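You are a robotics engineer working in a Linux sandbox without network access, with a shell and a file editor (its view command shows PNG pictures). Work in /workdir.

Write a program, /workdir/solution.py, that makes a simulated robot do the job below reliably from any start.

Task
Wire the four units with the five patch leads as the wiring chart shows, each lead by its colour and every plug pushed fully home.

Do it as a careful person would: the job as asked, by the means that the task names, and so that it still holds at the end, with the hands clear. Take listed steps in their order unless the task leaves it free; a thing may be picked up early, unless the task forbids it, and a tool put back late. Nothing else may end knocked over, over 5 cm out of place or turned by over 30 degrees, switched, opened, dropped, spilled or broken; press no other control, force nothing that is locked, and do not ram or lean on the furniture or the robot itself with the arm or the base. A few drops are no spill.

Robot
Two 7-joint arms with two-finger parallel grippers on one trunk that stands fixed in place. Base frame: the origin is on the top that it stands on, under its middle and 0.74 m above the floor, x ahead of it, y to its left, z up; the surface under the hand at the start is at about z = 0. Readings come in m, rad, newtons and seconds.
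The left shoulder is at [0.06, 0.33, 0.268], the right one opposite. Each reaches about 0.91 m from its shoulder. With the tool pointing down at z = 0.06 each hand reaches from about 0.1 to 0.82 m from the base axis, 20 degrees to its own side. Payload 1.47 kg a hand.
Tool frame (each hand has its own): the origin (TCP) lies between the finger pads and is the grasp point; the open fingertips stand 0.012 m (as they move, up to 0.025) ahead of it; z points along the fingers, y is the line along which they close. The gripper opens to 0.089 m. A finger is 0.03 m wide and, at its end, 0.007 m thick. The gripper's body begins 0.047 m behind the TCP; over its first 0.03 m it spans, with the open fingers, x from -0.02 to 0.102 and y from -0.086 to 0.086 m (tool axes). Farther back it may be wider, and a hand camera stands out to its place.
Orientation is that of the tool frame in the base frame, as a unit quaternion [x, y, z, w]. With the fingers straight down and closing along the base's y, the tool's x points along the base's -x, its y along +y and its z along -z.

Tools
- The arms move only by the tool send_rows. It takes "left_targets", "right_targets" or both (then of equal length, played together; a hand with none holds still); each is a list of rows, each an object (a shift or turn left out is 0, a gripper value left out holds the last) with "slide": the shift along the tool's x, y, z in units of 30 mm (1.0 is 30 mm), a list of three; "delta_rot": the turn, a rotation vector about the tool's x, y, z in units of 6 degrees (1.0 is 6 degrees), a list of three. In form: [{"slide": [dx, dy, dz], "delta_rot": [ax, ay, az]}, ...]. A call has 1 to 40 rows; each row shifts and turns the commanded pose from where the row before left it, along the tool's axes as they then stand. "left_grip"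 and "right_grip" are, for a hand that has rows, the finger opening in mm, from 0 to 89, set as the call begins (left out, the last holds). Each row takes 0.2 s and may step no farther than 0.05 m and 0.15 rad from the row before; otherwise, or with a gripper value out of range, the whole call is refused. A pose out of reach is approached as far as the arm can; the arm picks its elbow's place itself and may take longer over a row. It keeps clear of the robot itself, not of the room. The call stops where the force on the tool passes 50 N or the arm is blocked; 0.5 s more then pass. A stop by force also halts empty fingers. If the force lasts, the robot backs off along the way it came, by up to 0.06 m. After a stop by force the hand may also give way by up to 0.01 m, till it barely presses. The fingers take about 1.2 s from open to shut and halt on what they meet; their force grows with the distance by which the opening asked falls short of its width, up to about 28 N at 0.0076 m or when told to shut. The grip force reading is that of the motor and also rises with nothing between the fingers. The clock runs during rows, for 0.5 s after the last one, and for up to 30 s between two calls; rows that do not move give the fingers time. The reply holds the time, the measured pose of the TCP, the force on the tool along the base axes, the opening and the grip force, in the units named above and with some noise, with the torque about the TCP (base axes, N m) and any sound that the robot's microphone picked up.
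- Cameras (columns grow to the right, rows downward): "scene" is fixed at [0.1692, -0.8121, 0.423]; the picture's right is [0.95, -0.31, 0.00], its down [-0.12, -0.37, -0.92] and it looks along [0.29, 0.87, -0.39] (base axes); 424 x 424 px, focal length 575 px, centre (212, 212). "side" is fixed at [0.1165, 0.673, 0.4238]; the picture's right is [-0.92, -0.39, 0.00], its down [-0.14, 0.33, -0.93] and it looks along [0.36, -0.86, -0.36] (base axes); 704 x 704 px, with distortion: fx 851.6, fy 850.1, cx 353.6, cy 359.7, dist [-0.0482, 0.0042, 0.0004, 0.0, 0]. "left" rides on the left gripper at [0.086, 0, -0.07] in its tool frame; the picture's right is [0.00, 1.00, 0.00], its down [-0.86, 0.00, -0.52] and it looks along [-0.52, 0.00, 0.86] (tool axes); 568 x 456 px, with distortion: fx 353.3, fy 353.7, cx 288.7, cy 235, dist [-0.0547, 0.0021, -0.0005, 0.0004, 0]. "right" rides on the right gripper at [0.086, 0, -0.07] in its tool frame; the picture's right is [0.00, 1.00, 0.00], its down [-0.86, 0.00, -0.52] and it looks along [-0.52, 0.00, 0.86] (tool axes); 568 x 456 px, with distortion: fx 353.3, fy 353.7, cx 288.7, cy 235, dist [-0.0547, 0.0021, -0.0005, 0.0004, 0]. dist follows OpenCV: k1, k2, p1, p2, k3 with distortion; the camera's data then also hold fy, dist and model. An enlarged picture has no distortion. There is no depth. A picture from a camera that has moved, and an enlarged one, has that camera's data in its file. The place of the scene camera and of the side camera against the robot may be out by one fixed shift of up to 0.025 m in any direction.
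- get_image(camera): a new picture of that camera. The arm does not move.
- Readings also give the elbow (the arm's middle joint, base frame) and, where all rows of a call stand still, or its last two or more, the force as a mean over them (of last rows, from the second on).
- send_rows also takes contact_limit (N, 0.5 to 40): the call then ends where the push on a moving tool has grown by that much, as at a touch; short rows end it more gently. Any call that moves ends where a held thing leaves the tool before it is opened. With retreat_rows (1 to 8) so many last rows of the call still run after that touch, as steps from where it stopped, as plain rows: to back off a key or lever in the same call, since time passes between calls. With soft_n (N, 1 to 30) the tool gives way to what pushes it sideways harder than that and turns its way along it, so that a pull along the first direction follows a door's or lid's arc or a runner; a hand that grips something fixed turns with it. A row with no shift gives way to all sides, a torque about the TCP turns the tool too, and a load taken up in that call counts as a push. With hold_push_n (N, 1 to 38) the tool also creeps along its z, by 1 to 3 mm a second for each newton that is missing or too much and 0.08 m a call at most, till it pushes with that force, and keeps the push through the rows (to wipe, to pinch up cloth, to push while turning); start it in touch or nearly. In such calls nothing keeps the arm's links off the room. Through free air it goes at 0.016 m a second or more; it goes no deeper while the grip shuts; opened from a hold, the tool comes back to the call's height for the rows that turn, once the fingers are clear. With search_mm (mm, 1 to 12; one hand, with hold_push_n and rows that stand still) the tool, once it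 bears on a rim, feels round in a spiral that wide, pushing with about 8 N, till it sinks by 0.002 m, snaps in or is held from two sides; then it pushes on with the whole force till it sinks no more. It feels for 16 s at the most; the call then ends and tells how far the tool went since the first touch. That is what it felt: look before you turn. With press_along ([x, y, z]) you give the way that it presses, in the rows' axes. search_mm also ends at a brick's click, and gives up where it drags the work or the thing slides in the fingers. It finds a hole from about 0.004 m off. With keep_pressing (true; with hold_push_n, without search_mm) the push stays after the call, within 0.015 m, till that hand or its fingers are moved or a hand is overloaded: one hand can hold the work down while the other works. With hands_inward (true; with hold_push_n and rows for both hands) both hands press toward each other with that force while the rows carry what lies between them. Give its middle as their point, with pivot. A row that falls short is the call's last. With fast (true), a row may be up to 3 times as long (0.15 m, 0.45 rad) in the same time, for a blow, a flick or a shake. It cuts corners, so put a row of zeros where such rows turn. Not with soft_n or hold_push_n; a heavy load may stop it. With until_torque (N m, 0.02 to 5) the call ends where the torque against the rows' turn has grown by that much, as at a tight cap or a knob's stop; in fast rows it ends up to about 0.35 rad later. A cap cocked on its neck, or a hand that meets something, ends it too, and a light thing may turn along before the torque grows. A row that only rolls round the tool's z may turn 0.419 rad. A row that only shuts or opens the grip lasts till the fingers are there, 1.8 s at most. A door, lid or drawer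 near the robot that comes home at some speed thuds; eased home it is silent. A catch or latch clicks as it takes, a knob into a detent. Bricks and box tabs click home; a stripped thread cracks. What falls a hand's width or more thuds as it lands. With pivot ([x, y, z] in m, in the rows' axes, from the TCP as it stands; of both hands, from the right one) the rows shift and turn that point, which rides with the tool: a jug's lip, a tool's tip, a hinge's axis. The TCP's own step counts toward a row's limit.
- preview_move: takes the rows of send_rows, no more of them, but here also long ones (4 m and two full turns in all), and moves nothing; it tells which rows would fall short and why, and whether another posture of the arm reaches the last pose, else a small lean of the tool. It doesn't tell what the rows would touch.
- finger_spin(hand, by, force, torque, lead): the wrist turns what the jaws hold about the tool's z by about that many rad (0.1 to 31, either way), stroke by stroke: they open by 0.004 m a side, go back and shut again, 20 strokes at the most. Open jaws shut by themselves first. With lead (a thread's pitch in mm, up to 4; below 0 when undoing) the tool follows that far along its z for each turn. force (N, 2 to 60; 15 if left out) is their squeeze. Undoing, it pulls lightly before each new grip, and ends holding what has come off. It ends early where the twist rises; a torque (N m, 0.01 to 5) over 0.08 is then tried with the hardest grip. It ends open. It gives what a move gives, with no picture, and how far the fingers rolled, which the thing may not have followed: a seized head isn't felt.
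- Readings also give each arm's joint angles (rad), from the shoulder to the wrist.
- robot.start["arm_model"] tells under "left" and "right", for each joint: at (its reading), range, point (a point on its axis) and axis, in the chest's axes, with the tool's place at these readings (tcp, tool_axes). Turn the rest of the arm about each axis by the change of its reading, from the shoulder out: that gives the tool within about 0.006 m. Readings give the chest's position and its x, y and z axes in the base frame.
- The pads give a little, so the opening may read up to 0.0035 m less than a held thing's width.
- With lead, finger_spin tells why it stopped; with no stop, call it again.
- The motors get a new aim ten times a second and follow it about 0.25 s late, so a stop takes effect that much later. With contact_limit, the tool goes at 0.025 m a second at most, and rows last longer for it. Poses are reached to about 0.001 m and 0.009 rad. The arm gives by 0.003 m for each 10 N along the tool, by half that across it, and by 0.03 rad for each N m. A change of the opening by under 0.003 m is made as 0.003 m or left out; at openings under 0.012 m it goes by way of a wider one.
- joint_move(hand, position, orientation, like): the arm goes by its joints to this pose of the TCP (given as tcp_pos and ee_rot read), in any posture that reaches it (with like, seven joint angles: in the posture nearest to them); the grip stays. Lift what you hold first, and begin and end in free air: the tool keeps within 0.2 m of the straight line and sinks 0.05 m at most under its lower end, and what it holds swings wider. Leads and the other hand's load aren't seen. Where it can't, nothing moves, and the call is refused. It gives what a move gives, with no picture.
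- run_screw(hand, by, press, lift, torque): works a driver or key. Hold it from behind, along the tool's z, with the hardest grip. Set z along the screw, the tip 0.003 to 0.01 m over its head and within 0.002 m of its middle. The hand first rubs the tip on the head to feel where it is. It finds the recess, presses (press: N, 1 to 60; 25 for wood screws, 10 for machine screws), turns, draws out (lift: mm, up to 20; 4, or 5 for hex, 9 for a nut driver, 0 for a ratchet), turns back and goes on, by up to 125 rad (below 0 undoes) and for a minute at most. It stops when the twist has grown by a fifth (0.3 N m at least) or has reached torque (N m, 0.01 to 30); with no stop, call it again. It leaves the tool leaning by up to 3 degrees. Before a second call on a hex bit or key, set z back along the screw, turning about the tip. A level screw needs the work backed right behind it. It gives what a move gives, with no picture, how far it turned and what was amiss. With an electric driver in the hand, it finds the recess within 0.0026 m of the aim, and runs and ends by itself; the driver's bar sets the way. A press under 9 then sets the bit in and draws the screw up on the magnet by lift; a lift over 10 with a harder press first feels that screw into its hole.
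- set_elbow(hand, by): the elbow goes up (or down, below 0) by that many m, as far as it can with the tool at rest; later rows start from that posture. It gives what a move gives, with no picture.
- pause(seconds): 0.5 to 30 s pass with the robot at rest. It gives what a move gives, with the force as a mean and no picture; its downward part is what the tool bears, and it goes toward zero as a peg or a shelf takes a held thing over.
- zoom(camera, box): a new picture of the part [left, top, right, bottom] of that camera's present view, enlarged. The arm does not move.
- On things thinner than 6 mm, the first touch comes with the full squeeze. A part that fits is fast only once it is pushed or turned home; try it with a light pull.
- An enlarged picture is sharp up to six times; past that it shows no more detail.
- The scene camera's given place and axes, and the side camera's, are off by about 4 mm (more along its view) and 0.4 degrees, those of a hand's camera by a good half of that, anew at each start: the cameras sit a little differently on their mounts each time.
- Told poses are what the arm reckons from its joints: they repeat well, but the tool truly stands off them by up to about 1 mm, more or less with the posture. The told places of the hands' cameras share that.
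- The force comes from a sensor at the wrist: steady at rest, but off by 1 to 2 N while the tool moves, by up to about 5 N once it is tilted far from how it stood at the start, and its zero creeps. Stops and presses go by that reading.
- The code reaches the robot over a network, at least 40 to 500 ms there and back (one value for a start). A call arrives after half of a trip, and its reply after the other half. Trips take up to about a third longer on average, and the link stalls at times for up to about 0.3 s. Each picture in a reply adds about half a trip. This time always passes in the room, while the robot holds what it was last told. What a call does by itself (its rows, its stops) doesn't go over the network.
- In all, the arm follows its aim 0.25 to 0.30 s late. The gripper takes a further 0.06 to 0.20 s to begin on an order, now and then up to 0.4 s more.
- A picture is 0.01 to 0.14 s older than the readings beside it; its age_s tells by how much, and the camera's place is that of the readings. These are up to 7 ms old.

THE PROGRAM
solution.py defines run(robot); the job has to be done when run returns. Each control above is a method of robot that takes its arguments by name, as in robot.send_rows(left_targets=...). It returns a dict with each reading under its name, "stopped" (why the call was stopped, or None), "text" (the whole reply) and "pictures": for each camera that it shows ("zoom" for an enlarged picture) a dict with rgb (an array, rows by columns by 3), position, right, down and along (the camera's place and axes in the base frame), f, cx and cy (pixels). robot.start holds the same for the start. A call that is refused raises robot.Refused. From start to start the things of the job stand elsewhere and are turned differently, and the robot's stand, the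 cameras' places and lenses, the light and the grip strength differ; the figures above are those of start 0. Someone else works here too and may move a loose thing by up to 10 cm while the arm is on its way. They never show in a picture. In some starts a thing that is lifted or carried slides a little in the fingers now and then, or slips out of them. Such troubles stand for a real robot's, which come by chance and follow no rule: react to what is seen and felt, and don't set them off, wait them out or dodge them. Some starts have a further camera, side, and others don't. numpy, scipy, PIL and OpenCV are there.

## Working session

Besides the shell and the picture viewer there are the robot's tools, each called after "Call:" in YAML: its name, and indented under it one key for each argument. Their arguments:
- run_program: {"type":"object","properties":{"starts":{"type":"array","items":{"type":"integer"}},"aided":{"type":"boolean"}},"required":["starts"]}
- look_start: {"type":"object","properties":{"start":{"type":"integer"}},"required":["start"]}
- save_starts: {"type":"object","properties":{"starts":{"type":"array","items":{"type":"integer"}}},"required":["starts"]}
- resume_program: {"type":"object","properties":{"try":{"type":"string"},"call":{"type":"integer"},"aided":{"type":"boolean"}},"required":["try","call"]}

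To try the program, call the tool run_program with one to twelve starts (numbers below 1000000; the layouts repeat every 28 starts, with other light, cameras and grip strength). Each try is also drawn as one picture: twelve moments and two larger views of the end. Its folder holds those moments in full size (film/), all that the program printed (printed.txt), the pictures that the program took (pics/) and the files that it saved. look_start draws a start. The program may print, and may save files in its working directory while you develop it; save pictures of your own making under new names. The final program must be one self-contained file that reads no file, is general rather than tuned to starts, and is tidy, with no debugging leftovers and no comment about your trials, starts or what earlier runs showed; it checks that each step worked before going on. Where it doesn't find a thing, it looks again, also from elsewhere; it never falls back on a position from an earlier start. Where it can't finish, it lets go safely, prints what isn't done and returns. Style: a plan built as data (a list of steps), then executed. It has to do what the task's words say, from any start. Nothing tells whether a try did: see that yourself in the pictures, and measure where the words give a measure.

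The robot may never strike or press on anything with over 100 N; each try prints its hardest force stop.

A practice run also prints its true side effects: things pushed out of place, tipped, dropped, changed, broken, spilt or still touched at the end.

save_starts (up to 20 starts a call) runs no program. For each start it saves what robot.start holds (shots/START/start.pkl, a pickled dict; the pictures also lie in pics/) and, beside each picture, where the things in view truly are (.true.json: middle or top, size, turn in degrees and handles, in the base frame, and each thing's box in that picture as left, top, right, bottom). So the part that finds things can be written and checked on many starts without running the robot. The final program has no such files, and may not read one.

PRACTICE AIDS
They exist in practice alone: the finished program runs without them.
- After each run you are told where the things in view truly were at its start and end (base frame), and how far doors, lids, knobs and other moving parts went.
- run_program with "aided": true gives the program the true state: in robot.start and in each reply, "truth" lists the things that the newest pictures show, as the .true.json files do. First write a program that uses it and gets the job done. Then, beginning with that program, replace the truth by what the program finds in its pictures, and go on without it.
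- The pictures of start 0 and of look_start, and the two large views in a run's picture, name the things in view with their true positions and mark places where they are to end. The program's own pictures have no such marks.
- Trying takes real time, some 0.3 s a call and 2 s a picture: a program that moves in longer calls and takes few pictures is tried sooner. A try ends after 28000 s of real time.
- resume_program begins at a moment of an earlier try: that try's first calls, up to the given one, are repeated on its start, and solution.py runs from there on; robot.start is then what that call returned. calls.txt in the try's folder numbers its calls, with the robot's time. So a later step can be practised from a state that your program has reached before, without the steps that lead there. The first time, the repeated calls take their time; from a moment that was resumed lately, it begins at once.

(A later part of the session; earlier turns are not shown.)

Call:
run_program:
  starts: [70020,70022,70024,70026,70000,70003,70006,70023,70025,70027,70001,70012]

```text
start 70020: the program ran to its end; ended at 804 s after 324 calls; force stops 0; side effects: none; picture: runs/044_start70020/film.png
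truly, at the start (base frame, m): orange patch lead middle [0.281, 0.079, 0.003]; orange patch plug middle [0.399, 0.087, 0.007], turned -103.0 degrees; orange patch plug middle [0.385, 0.022, 0.007], turned -103.0 degrees; green patch lead middle [0.197, -0.155, 0.003]; green patch plug middle [0.317, -0.134, 0.007], turned -93.0 degrees; green patch plug middle [0.304, -0.192, 0.007], turned -86.0 degrees; yellow patch lead middle [0.243, 0.183, 0.003]; yellow patch plug middle [0.358, 0.213, 0.007], turned -92.0 degrees; yellow patch plug middle [0.356, 0.147, 0.007], turned -92.0 degrees; blue patch lead middle [0.275, -0.246, 0.004]; blue patch plug middle [0.388, -0.272, 0.007], turned -119.0 degrees; blue patch plug middle [0.36, -0.331, 0.007], turned -118.0 degrees; red patch lead middle [0.327, -0.022, 0.003]; red patch plug middle [0.438, -0.064, 0.007], turned -127.0 degrees; red patch plug middle [0.399, -0.117, 0.007], turned -127.0 degrees; wiring chart middle [0.644, -0.071, 0.148], turned -91.0 degrees
truly, at the end (base frame, m): orange patch lead middle [0.339, 0.146, 0.016]; orange patch plug middle [0.45, 0.178, 0.036], turned -90.0 degrees; orange patch plug middle [0.45, 0.108, 0.036], turned -90.0 degrees; green patch lead middle [0.341, 0.008, 0.014]; green patch plug middle [0.45, 0.064, 0.036], turned -90.0 degrees; green patch plug middle [0.451, -0.044, 0.036], turned -90.0 degrees; yellow patch lead middle [0.351, -0.092, 0.019]; yellow patch plug middle [0.45, 0.02, 0.036], turned -90.0 degrees; yellow patch plug middle [0.451, -0.196, 0.036], turned -90.0 degrees; blue patch lead middle [0.343, -0.162, 0.019]; blue patch plug middle [0.45, -0.088, 0.036], turned -90.0 degrees; blue patch plug middle [0.45, -0.24, 0.036], turned -90.0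 degrees; red patch lead middle [0.343, -0.207, 0.016]; red patch plug middle [0.451, -0.132, 0.036], turned -90.0 degrees; red patch plug middle [0.451, -0.284, 0.036], turned -90.0 degrees; brass thumb nut middle [0.297, 0.379, 0.009], turned -90.0 degrees

start 70022: the program ran to its end; ended at 833 s after 355 calls; force stops 0; side effects: none; picture: runs/044_start70022/film.png
truly, at the start (base frame, m): orange patch lead middle [0.294, 0.051, 0.003]; orange patch plug middle [0.408, 0.096, 0.007], turned -83.0 degrees; orange patch plug middle [0.408, 0.031, 0.007], turned -85.0 degrees; green patch lead middle [0.244, -0.12, 0.004]; green patch plug middle [0.362, -0.129, 0.007], turned -110.0 degrees; green patch plug middle [0.339, -0.19, 0.007], turned -112.0 degrees; yellow patch lead middle [0.217, 0.107, 0.003]; yellow patch plug middle [0.302, 0.189, 0.007], turned -62.0 degrees; yellow patch plug middle [0.333, 0.131, 0.007], turned -62.0 degrees; blue patch lead middle [0.266, -0.204, 0.003]; blue patch plug middle [0.378, -0.244, 0.007], turned -126.0 degrees; blue patch plug middle [0.34, -0.298, 0.007], turned -126.0 degrees; red patch lead middle [0.266, -0.048, 0.004]; red patch plug middle [0.37, -0.013, 0.007], turned -91.0 degrees; red patch plug middle [0.389, -0.075, 0.007], turned -93.0 degrees; small parts carton middle [0.575, 0.258, 0.045], turned -88.0 degrees
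truly, at the end (base frame, m): orange patch lead middle [0.339, 0.142, 0.017]; orange patch plug middle [0.45, 0.178, 0.036], turned -90.0 degrees; orange patch plug middle [0.45, 0.108, 0.036], turned -90.0 degrees; green patch lead middle [0.34, 0.015, 0.016]; green patch plug middle [0.45, 0.064, 0.036], turned -90.0 degrees; green patch plug middle [0.451, -0.044, 0.036], turned -90.0 degrees; yellow patch lead middle [0.35, -0.087, 0.019]; yellow patch plug middle [0.45, 0.02, 0.036], turned -90.0 degrees; yellow patch plug middle [0.451, -0.196, 0.036], turned -90.0 degrees; blue patch lead middle [0.342, -0.164, 0.018]; blue patch plug middle [0.451, -0.088, 0.036], turned -90.0 degrees; blue patch plug middle [0.451, -0.24, 0.036], turned -90.0 degrees; red patch lead middle [0.343, -0.208, 0.015]; red patch plug middle [0.451, -0.132, 0.036], turned -90.0 degrees; red patch plug middle [0.451, -0.284, 0.036], turned -90.0 degrees; brass thumb nut middle [0.297, 0.379, 0.009], turned -90.0 degrees

start 70024: the program ran to its end; ended at 804 s after 334 calls; force stops 0; side effects: none; picture: runs/044_start70024/film.png
truly, at the start (base frame, m): orange patch lead middle [0.3, 0.073, 0.003]; orange patch plug middle [0.418, 0.091, 0.007], turned -97.0 degrees; orange patch plug middle [0.409, 0.026, 0.007], turned -97.0 degrees; green patch lead middle [0.222, -0.236, 0.003]; green patch plug middle [0.308, -0.155, 0.007], turned -61.0 degrees; green patch plug middle [0.34, -0.213, 0.007], turned -63.0 degrees; yellow patch lead middle [0.281, 0.166, 0.003]; yellow patch plug middle [0.374, 0.24, 0.007], turned -68.0 degrees; yellow patch plug middle [0.399, 0.179, 0.007], turned -68.0 degrees; blue patch lead middle [0.27, -0.319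, 0.003]; blue patch plug middle [0.385, -0.283, 0.007], turned -89.0 degrees; blue patch plug middle [0.384, -0.349, 0.007], turned -90.0 degrees; red patch lead middle [0.213, -0.032, 0.003]; red patch plug middle [0.324, 0.012, 0.007], turned -84.0 degrees; red patch plug middle [0.33, -0.054, 0.007], turned -84.0 degrees; wiring chart middle [0.644, -0.063, 0.148], turned -89.0 degrees
truly, at the end (base frame, m): orange patch lead middle [0.339, 0.145, 0.016]; orange patch plug middle [0.45, 0.178, 0.036], turned -90.0 degrees; orange patch plug middle [0.45, 0.108, 0.036], turned -90.0 degrees; green patch lead middle [0.34, 0.011, 0.015]; green patch plug middle [0.45, 0.064, 0.036], turned -90.0 degrees; green patch plug middle [0.451, -0.044, 0.036], turned -90.0 degrees; yellow patch lead middle [0.35, -0.087, 0.021]; yellow patch plug middle [0.45, 0.02, 0.036], turned -90.0 degrees; yellow patch plug middle [0.451, -0.196, 0.036], turned -90.0 degrees; blue patch lead middle [0.343, -0.165, 0.016]; blue patch plug middle [0.451, -0.088, 0.036], turned -90.0 degrees; blue patch plug middle [0.451, -0.24, 0.036], turned -90.0 degrees; red patch lead middle [0.35, -0.215, 0.026]; red patch plug middle [0.451, -0.284, 0.036], turned 144.0 degrees; red patch plug middle [0.451, -0.132, 0.036], turned -90.0 degrees; brass thumb nut middle [0.297, 0.379, 0.009], turned -90.0 degrees

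start 70026: the program ran to its end; ended at 950 s after 377 calls; force stops 0; side effects: none; picture: runs/044_start70026/film.png
truly, at the start (base frame, m): orange patch lead middle [0.299, 0.049, 0.003]; orange patch plug middle [0.405, 0.089, 0.007], turned -77.0 degrees; orange patch plug middle [0.419, 0.025, 0.007], turned -78.0 degrees; green patch lead middle [0.261, -0.121, 0.003]; green patch plug middle [0.38, -0.118, 0.007], turned -104.0 degrees; green patch plug middle [0.362, -0.182, 0.007], turned -105.0 degrees; yellow patch lead middle [0.319, 0.167, 0.003]; yellow patch plug middle [0.411, 0.242, 0.007], turned -67.0 degrees; yellow patch plug middle [0.437, 0.182, 0.007], turned -67.0 degrees; blue patch lead middle [0.265, -0.259, 0.003]; blue patch plug middle [0.379, -0.225, 0.007], turned -90.0 degrees; blue patch plug middle [0.379, -0.291, 0.007], turned -90.0 degrees; red patch lead middle [0.25, -0.051, 0.004]; red patch plug middle [0.344, 0.01, 0.007], turned -71.0 degrees; red patch plug middle [0.363, -0.016, 0.007], turned -61.0 degrees; small parts carton middle [0.575, 0.258, 0.045], turned -88.0 degrees
truly, at the end (base frame, m): orange patch lead middle [0.34, 0.154, 0.016]; orange patch plug middle [0.45, 0.178, 0.036], turned -90.0 degrees; orange patch plug middle [0.45, 0.108, 0.036], turned -90.0 degrees; green patch lead middle [0.341, 0.007, 0.015]; green patch plug middle [0.45, 0.064, 0.036], turned -90.0 degrees; green patch plug middle [0.451, -0.044, 0.036], turned -90.0 degrees; yellow patch lead middle [0.351, -0.088, 0.019]; yellow patch plug middle [0.45, 0.02, 0.036], turned -90.0 degrees; yellow patch plug middle [0.451, -0.196, 0.036], turned -90.0 degrees; blue patch lead middle [0.343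, -0.165, 0.016]; blue patch plug middle [0.45, -0.088, 0.036], turned -90.0 degrees; blue patch plug middle [0.451, -0.24, 0.036], turned -90.0 degrees; red patch lead middle [0.343, -0.208, 0.017]; red patch plug middle [0.45, -0.132, 0.036], turned -90.0 degrees; red patch plug middle [0.451, -0.284, 0.036], turned -90.0 degrees; brass thumb nut middle [0.297, 0.379, 0.009], turned -90.0 degrees

start 70000: the program ran to its end; ended at 1053 s after 450 calls; force stops 0; side effects: none; picture: runs/044_start70000/film.png
truly, at the start (base frame, m): orange patch lead middle [0.298, 0.093, 0.003]; orange patch plug middle [0.419, 0.118, 0.007], turned -104.0 degrees; orange patch plug middle [0.403, 0.054, 0.007], turned -104.0 degrees; green patch lead middle [0.254, -0.092, 0.003]; green patch plug middle [0.368, -0.124, 0.007], turned -122.0 degrees; green patch plug middle [0.333, -0.18, 0.007], turned -122.0 degrees; yellow patch lead middle [0.238, 0.158, 0.003]; yellow patch plug middle [0.349, 0.201, 0.007], turned -85.0 degrees; yellow patch plug middle [0.355, 0.135, 0.007], turned -85.0 degrees; blue patch lead middle [0.27, -0.319, 0.003]; blue patch plug middle [0.374, -0.262, 0.007], turned -77.0 degrees; blue patch plug middle [0.389, -0.326, 0.007], turned -77.0 degrees; red patch lead middle [0.318, -0.121, 0.009]; red patch plug middle [0.409, -0.046, 0.007], turned -67.0 degrees; red patch plug middle [0.434, -0.107, 0.007], turned -67.0 degrees; wiring chart middle [0.647, -0.05, 0.148], turned -90.0 degrees
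truly, at the end (base frame, m): orange patch lead middle [0.341, 0.13, 0.016]; orange patch plug middle [0.45, 0.178, 0.036], turned -90.0 degrees; orange patch plug middle [0.45, 0.108, 0.036], turned -90.0 degrees; green patch lead middle [0.354, -0.005, 0.017]; green patch plug middle [0.45, -0.044, 0.036], turned -90.0 degrees; green patch plug middle [0.45, 0.064, 0.036], turned -90.0 degrees; yellow patch lead middle [0.351, -0.083, 0.017]; yellow patch plug middle [0.45, 0.02, 0.036], turned -90.0 degrees; yellow patch plug middle [0.451, -0.196, 0.036], turned -90.0 degrees; blue patch lead middle [0.343, -0.166, 0.018]; blue patch plug middle [0.45, -0.088, 0.036], turned -90.0 degrees; blue patch plug middle [0.45, -0.24, 0.036], turned -90.0 degrees; red patch lead middle [0.344, -0.21, 0.017]; red patch plug middle [0.451, -0.132, 0.036], turned -90.0 degrees; red patch plug middle [0.45, -0.284, 0.036], turned -90.0 degrees; brass thumb nut middle [0.297, 0.379, 0.009], turned -90.0 degrees
plug_in: the red plug's pin does not find the hole
plug_in: the red plug lies oddly in the fingers

start 70003: the program ran to its end; ended at 1062 s after 432 calls; force stops 0; side effects: none; picture: runs/044_start70003/film.png
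truly, at the start (base frame, m): orange patch lead middle [0.269, 0.114, 0.004]; orange patch plug middle [0.387, 0.089, 0.007], turned -117.0 degrees; orange patch plug middle [0.354, 0.032, 0.007], turned -118.0 degrees; green patch lead middle [0.241, -0.146, 0.008]; green patch plug middle [0.343, -0.17, 0.008], turned -120.0 degrees; green patch plug middle [0.353, -0.19, 0.007], turned -100.0 degrees; yellow patch lead middle [0.26, 0.167, 0.004]; yellow patch plug middle [0.373, 0.205, 0.007], turned -89.0 degrees; yellow patch plug middle [0.374, 0.138, 0.007], turned -88.0 degrees; blue patch lead middle [0.145, -0.189, 0.004]; blue patch plug middle [0.255, -0.133, 0.007], turned -78.0 degrees; blue patch plug middle [0.262, -0.224, 0.007], turned -92.0 degrees; red patch lead middle [0.246, -0.083, 0.003]; red patch plug middle [0.345, -0.018, 0.007], turned -72.0 degrees; red patch plug middle [0.365, -0.08, 0.007], turned -74.0 degrees; small parts carton middle [0.575, 0.258, 0.045], turned -88.0 degrees
truly, at the end (base frame, m): orange patch lead middle [0.338, 0.145, 0.019]; orange patch plug middle [0.45, 0.178, 0.036], turned -90.0 degrees; orange patch plug middle [0.45, 0.108, 0.036], turned -90.0 degrees; green patch lead middle [0.34, 0.013, 0.017]; green patch plug middle [0.45, -0.044, 0.036], turned 90.0 degrees; green patch plug middle [0.45, 0.064, 0.036], turned 90.0 degrees; yellow patch lead middle [0.369, -0.09, 0.029]; yellow patch plug middle [0.45, 0.02, 0.036], turned 90.0 degrees; yellow patch plug middle [0.451, -0.196, 0.036], turned 90.0 degrees; blue patch lead middle [0.342, -0.166, 0.018]; blue patch plug middle [0.45, -0.088, 0.036], turned -89.0 degrees; blue patch plug middle [0.451, -0.24, 0.036], turned -90.0 degrees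; red patch lead middle [0.342, -0.205, 0.02]; red patch plug middle [0.451, -0.132, 0.036], turned -90.0 degrees; red patch plug middle [0.451, -0.284, 0.036], turned -91.0 degrees; brass thumb nut middle [0.297, 0.379, 0.009], turned -90.0 degrees

start 70006: the program ran to its end; ended at 796 s after 327 calls; force stops 0; side effects: none; picture: runs/044_start70006/film.png
truly, at the start (base frame, m): orange patch lead middle [0.262, 0.104, 0.003]; orange patch plug middle [0.38, 0.116, 0.007], turned -100.0 degrees; orange patch plug middle [0.368, 0.051, 0.007], turned -100.0 degrees; green patch lead middle [0.152, -0.107, 0.004]; green patch plug middle [0.263, -0.06, 0.007], turned -84.0 degrees; green patch plug middle [0.27, -0.141, 0.007], turned -90.0 degrees; yellow patch lead middle [0.268, 0.262, 0.003]; yellow patch plug middle [0.383, 0.292, 0.007], turned -92.0 degrees; yellow patch plug middle [0.382, 0.226, 0.007], turned -92.0 degrees; blue patch lead middle [0.267, -0.333, 0.003]; blue patch plug middle [0.36, -0.26, 0.007], turned -68.0 degrees; blue patch plug middle [0.385, -0.321, 0.007], turned -68.0 degrees; red patch lead middle [0.254, -0.144, 0.003]; red patch plug middle [0.339, -0.062, 0.007], turned -64.0 degrees; red patch plug middle [0.37, -0.12, 0.007], turned -62.0 degrees; small parts carton middle [0.525, 0.258, 0.045], turned -88.0 degrees
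truly, at the end (base frame, m): orange patch lead middle [0.289, 0.147, 0.016]; orange patch plug middle [0.4, 0.178, 0.036], turned -90.0 degrees; orange patch plug middle [0.4, 0.108, 0.036], turned -90.0 degrees; green patch lead middle [0.29, 0.012, 0.016]; green patch plug middle [0.4, 0.064, 0.036], turned -90.0 degrees; green patch plug middle [0.4, -0.044, 0.036], turned -90.0 degrees; yellow patch lead middle [0.3, -0.089, 0.02]; yellow patch plug middle [0.4, 0.02, 0.036], turned -90.0 degrees; yellow patch plug middle [0.4, -0.196, 0.036], turned -90.0 degrees; blue patch lead middle [0.293, -0.166, 0.017]; blue patch plug middle [0.4, -0.088, 0.036], turned -90.0 degrees; blue patch plug middle [0.4, -0.24, 0.036], turned -90.0 degrees; red patch lead middle [0.293, -0.208, 0.016]; red patch plug middle [0.4, -0.132, 0.036], turned -90.0 degrees; red patch plug middle [0.4, -0.284, 0.036], turned -90.0 degrees; brass thumb nut middle [0.247, 0.379, 0.009], turned -90.0 degrees

start 70023: the program ran to its end; ended at 941 s after 346 calls; force stops 0; side effects: none; picture: runs/044_start70023/film.png
truly, at the start (base frame, m): orange patch lead middle [0.288, 0.002, 0.004]; orange patch plug middle [0.391, 0.059, 0.007], turned -73.0 degrees; orange patch plug middle [0.404, 0.013, 0.007], turned -71.0 degrees; green patch lead middle [0.214, -0.155, 0.003]; green patch plug middle [0.329, -0.122, 0.007], turned -90.0 degrees; green patch plug middle [0.329, -0.188, 0.007], turned -90.0 degrees; yellow patch lead middle [0.379, 0.236, 0.003]; yellow patch plug middle [0.496, 0.256, 0.007], turned -96.0 degrees; yellow patch plug middle [0.489, 0.19, 0.007], turned -96.0 degrees; blue patch lead middle [0.257, -0.418, 0.003];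 blue patch plug middle [0.349, -0.343, 0.007], turned -67.0 degrees; blue patch plug middle [0.375, -0.404, 0.007], turned -67.0 degrees; red patch lead middle [0.318, -0.063, 0.003]; red patch plug middle [0.433, -0.09, 0.007], turned -119.0 degrees; red patch plug middle [0.401, -0.149, 0.007], turned -120.0 degrees; wiring chart middle [0.642, -0.101, 0.148], turned -89.0 degrees
truly, at the end (base frame, m): orange patch lead middle [0.339, 0.097, 0.016]; orange patch plug middle [0.45, 0.128, 0.036], turned -90.0 degrees; orange patch plug middle [0.45, 0.058, 0.036], turned -90.0 degrees; green patch lead middle [0.341, -0.039, 0.015]; green patch plug middle [0.45, 0.014, 0.036], turned -90.0 degrees; green patch plug middle [0.45, -0.094, 0.036], turned -90.0 degrees; yellow patch lead middle [0.35, -0.138, 0.019]; yellow patch plug middle [0.45, -0.03, 0.036], turned -90.0 degrees; yellow patch plug middle [0.45, -0.246, 0.036], turned -90.0 degrees; blue patch lead middle [0.343, -0.216, 0.018]; blue patch plug middle [0.45, -0.138, 0.036], turned -90.0 degrees; blue patch plug middle [0.451, -0.29, 0.036], turned -90.0 degrees; red patch lead middle [0.343, -0.265, 0.017]; red patch plug middle [0.45, -0.182, 0.036], turned -90.0 degrees; red patch plug middle [0.45, -0.334, 0.036], turned -90.0 degrees; brass thumb nut middle [0.305, 0.395, 0.009], turned -90.0 degrees
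plug_in: the lead caught on something

start 70025: the program ran to its end; ended at 958 s after 370 calls; force stops 0; side effects: none; picture: runs/044_start70025/film.png
truly, at the start (base frame, m): orange patch lead middle [0.31, 0.014, 0.003]; orange patch plug middle [0.427, 0.032, 0.007], turned -97.0 degrees; orange patch plug middle [0.419, -0.033, 0.007], turned -97.0 degrees; green patch lead middle [0.26, -0.232, 0.003]; green patch plug middle [0.356, -0.172, 0.007], turned -76.0 degrees; green patch plug middle [0.385, -0.236, 0.007], turned -81.0 degrees; yellow patch lead middle [0.388, 0.25, 0.003]; yellow patch plug middle [0.51, 0.237, 0.007], turned -119.0 degrees; yellow patch plug middle [0.478, 0.179, 0.007], turned -119.0 degrees; blue patch lead middle [0.294, -0.367, 0.003]; blue patch plug middle [0.385, -0.29, 0.007], turned -66.0 degrees; blue patch plug middle [0.412, -0.35, 0.007], turned -66.0 degrees; red patch lead middle [0.265, -0.138, 0.003]; red patch plug middle [0.35, -0.051, 0.007], turned -59.0 degrees; red patch plug middle [0.377, -0.11, 0.007], turned -63.0 degrees; wiring chart middle [0.647, -0.1, 0.148], turned -90.0 degrees
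truly, at the end (base frame, m): orange patch lead middle [0.339, 0.097, 0.016]; orange patch plug middle [0.45, 0.128, 0.036], turned -90.0 degrees; orange patch plug middle [0.45, 0.058, 0.036], turned -90.0 degrees; green patch lead middle [0.341, -0.041, 0.015]; green patch plug middle [0.45, 0.014, 0.036], turned -90.0 degrees; green patch plug middle [0.45, -0.094, 0.036], turned -90.0 degrees; yellow patch lead middle [0.372, -0.135, 0.021]; yellow patch plug middle [0.451, -0.246, 0.036], turned -90.0 degrees; yellow patch plug middle [0.451, -0.03, 0.036], turned -90.0 degrees; blue patch lead middle [0.343, -0.217, 0.015]; blue patch plug middle [0.45, -0.138, 0.036], turned -90.0 degrees; blue patch plug middle [0.45, -0.29, 0.036], turned -90.0 degrees; red patch lead middle [0.343, -0.258, 0.018]; red patch plug middle [0.451, -0.182, 0.036], turned -90.0 degrees; red patch plug middle [0.451, -0.334, 0.036], turned -90.0 degrees; brass thumb nut middle [0.305, 0.395, 0.009], turned -90.0 degrees

start 70027: the program ran to its end; ended at 768 s after 321 calls; force stops 0; side effects: none; picture: runs/044_start70027/film.png
truly, at the start (base frame, m): orange patch lead middle [0.287, 0.076, 0.003]; orange patch plug middle [0.404, 0.098, 0.007], turned -96.0 degrees; orange patch plug middle [0.397, 0.032, 0.007], turned -96.0 degrees; green patch lead middle [0.305, -0.235, 0.003]; green patch plug middle [0.386, -0.149, 0.007], turned -59.0 degrees; green patch plug middle [0.42, -0.206, 0.007], turned -59.0 degrees; yellow patch lead middle [0.379, 0.314, 0.003]; yellow patch plug middle [0.503, 0.302, 0.007], turned -128.0 degrees; yellow patch plug middle [0.463, 0.25, 0.007], turned -128.0 degrees; blue patch lead middle [0.263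, -0.357, 0.003]; blue patch plug middle [0.362, -0.291, 0.007], turned -73.0 degrees; blue patch plug middle [0.382, -0.354, 0.007], turned -73.0 degrees; red patch lead middle [0.264, -0.029, 0.003]; red patch plug middle [0.38, -0.002, 0.007], turned -93.0 degrees; red patch plug middle [0.377, -0.068, 0.007], turned -93.0 degrees; wiring chart middle [0.643, -0.037, 0.148], turned -91.0 degrees
truly, at the end (base frame, m): orange patch lead middle [0.339, 0.147, 0.016]; orange patch plug middle [0.45, 0.178, 0.036], turned -90.0 degrees; orange patch plug middle [0.45, 0.108, 0.036], turned -90.0 degrees; green patch lead middle [0.34, 0.006, 0.016]; green patch plug middle [0.45, 0.064, 0.036], turned -90.0 degrees; green patch plug middle [0.451, -0.044, 0.036], turned -90.0 degrees; yellow patch lead middle [0.354, -0.1, 0.019]; yellow patch plug middle [0.45, 0.02, 0.036], turned -90.0 degrees; yellow patch plug middle [0.451, -0.196, 0.036], turned -90.0 degrees; blue patch lead middle [0.343, -0.166, 0.018]; blue patch plug middle [0.451, -0.088, 0.036], turned -90.0 degrees; blue patch plug middle [0.451, -0.24, 0.036], turned -90.0 degrees; red patch lead middle [0.343, -0.206, 0.015]; red patch plug middle [0.45, -0.132, 0.036], turned -90.0 degrees; red patch plug middle [0.451, -0.284, 0.036], turned -90.0 degrees; brass thumb nut middle [0.297, 0.379, 0.009], turned -90.0 degrees

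start 70001: the program ran to its end; ended at 828 s after 349 calls; force stops 0; side effects: none; picture: runs/044_start70001/film.png
truly, at the start (base frame, m): orange patch lead middle [0.303, 0.066, 0.003]; orange patch plug middle [0.414, 0.109, 0.007], turned -85.0 degrees; orange patch plug middle [0.42, 0.044, 0.007], turned -84.0 degrees; green patch lead middle [0.306, -0.158, 0.004]; green patch plug middle [0.419, -0.122, 0.007], turned -89.0 degrees; green patch plug middle [0.42, -0.188, 0.007], turned -89.0 degrees; yellow patch lead middle [0.389, 0.222, 0.005]; yellow patch plug middle [0.476, 0.288, 0.007], turned -57.0 degrees; yellow patch plug middle [0.512, 0.233, 0.007], turned -57.0 degrees; blue patch lead middle [0.211, -0.178, 0.003]; blue patch plug middle [0.329, -0.165, 0.007], turned -100.0 degrees; blue patch plug middle [0.318, -0.23, 0.007], turned -100.0 degrees; red patch lead middle [0.226, 0.055, 0.004]; red patch plug middle [0.35, 0.048, 0.007], turned -105.0 degrees; red patch plug middle [0.319, -0.007, 0.007], turned -104.0 degrees; small parts carton middle [0.575, 0.258, 0.045], turned -88.0 degrees
truly, at the end (base frame, m): orange patch lead middle [0.339, 0.147, 0.016]; orange patch plug middle [0.45, 0.178, 0.036], turned -90.0 degrees; orange patch plug middle [0.45, 0.108, 0.036], turned -90.0 degrees; green patch lead middle [0.34, 0.007, 0.016]; green patch plug middle [0.45, 0.064, 0.036], turned -90.0 degrees; green patch plug middle [0.45, -0.044, 0.036], turned -90.0 degrees; yellow patch lead middle [0.352, -0.077, 0.022]; yellow patch plug middle [0.45, 0.02, 0.036], turned -90.0 degrees; yellow patch plug middle [0.45, -0.196, 0.036], turned -90.0 degrees; blue patch lead middle [0.343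, -0.165, 0.016]; blue patch plug middle [0.451, -0.088, 0.036], turned -90.0 degrees; blue patch plug middle [0.451, -0.24, 0.036], turned -90.0 degrees; red patch lead middle [0.343, -0.206, 0.017]; red patch plug middle [0.451, -0.132, 0.036], turned -90.0 degrees; red patch plug middle [0.451, -0.284, 0.036], turned -90.0 degrees; brass thumb nut middle [0.297, 0.379, 0.009], turned -90.0 degrees

start 70012: the program ran to its end; ended at 894 s after 343 calls; force stops 0; side effects: none; picture: runs/044_start70012/film.png
truly, at the start (base frame, m): orange patch lead middle [0.3, 0.114, 0.004]; orange patch plug middle [0.433, 0.106, 0.007], turned -105.0 degrees; orange patch plug middle [0.373, 0.029, 0.007], turned -113.0 degrees; green patch lead middle [0.29, -0.162, 0.004]; green patch plug middle [0.402, -0.12, 0.007], turned -82.0 degrees; green patch plug middle [0.406, -0.176, 0.007], turned -82.0 degrees; yellow patch lead middle [0.322, 0.246, 0.003]; yellow patch plug middle [0.439, 0.227, 0.007], turned -116.0 degrees; yellow patch plug middle [0.411, 0.167, 0.007], turned -116.0 degrees; blue patch lead middle [0.32, -0.242, 0.003]; blue patch plug middle [0.438, -0.262, 0.007], turned -115.0 degrees; blue patch plug middle [0.408, -0.322, 0.007], turned -117.0 degrees; red patch lead middle [0.233, 0.051, 0.003]; red patch plug middle [0.35, 0.069, 0.007], turned -102.0 degrees; red patch plug middle [0.342, 0.0, 0.007], turned -98.0 degrees; wiring chart middle [0.647, -0.05, 0.148], turned -90.0 degrees
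truly, at the end (base frame, m): orange patch lead middle [0.339, 0.146, 0.017]; orange patch plug middle [0.45, 0.178, 0.036], turned -90.0 degrees; orange patch plug middle [0.45, 0.108, 0.036], turned -90.0 degrees; green patch lead middle [0.34, 0.008, 0.015]; green patch plug middle [0.45, 0.064, 0.036], turned -90.0 degrees; green patch plug middle [0.45, -0.044, 0.036], turned -90.0 degrees; yellow patch lead middle [0.35, -0.087, 0.022]; yellow patch plug middle [0.45, 0.02, 0.036], turned -90.0 degrees; yellow patch plug middle [0.451, -0.196, 0.036], turned -90.0 degrees; blue patch lead middle [0.343, -0.163, 0.016]; blue patch plug middle [0.451, -0.088, 0.036], turned -90.0 degrees; blue patch plug middle [0.45, -0.24, 0.036], turned -90.0 degrees; red patch lead middle [0.344, -0.213, 0.017]; red patch plug middle [0.451, -0.132, 0.036], turned -90.0 degrees; red patch plug middle [0.451, -0.284, 0.036], turned -90.0 degrees; brass thumb nut middle [0.297, 0.379, 0.009], turned -90.0 degrees
plug_in: the red plug has shifted too far in the fingers
```

View /workdir/runs/044_start70023/film.png

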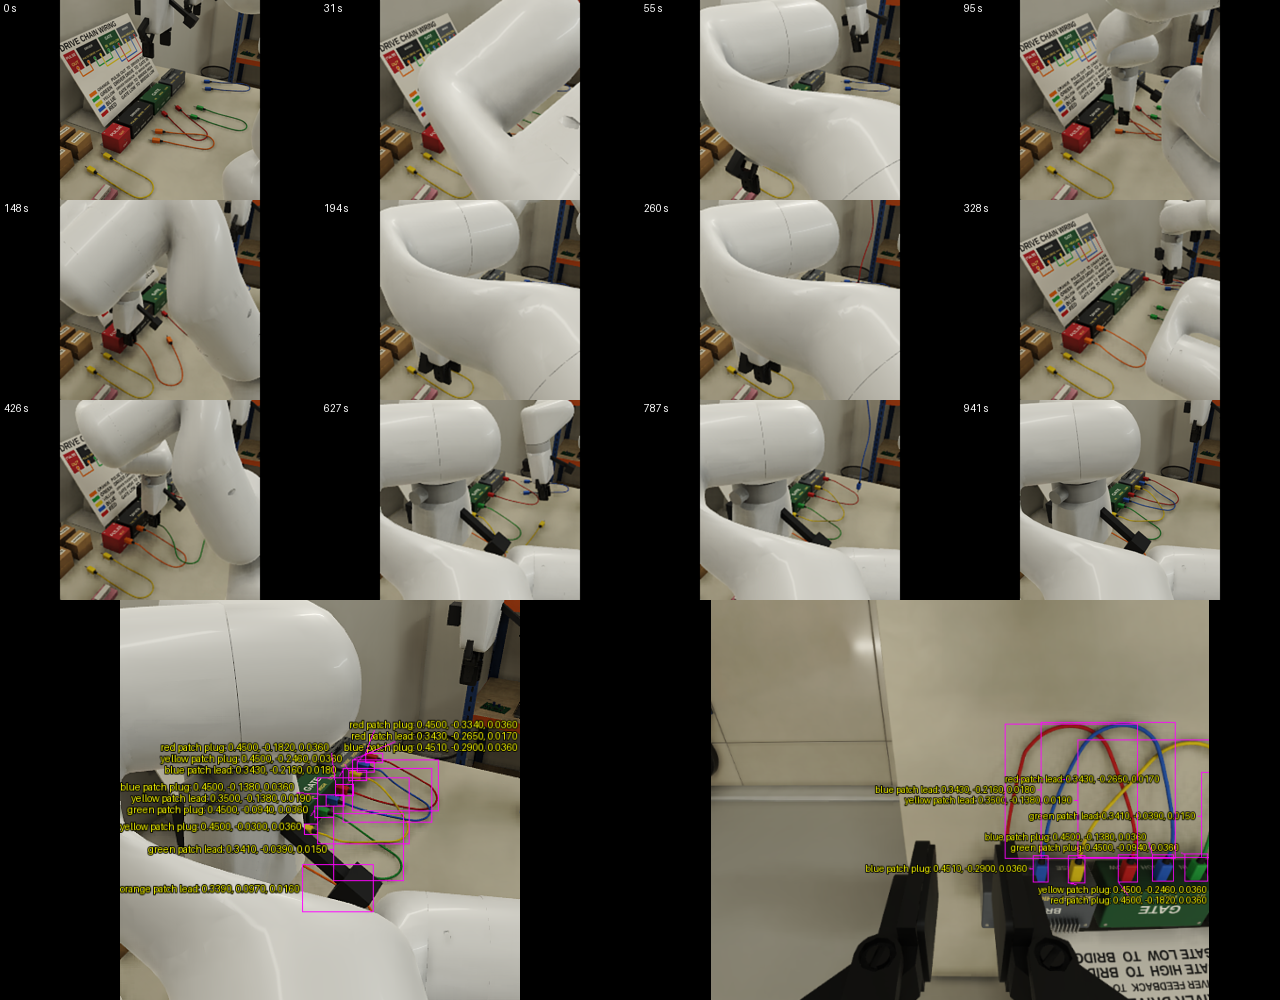

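```bash
cd /workdir; cmp solution.py runs/044_start70023/solution.py && cmp solution.py runs/043_start534/solution.py && echo same; grep -c "DBG\|truth\|pickle\|open(" solution.py; for d in runs/043_* runs/044_*; do [ -s $d/printed.txt ] && echo "$d: $(cat $d/printed.txt | tr '\n' ';')"; done; cp solution.py tmp/final_v12.py
```

```text
same
0
runs/044_start70000: plug_in: the red plug's pin does not find the hole;plug_in: the red plug lies oddly in the fingers;
runs/044_start70012: plug_in: the red plug has shifted too far in the fingers;
runs/044_start70023: plug_in: the lead caught on something;
```

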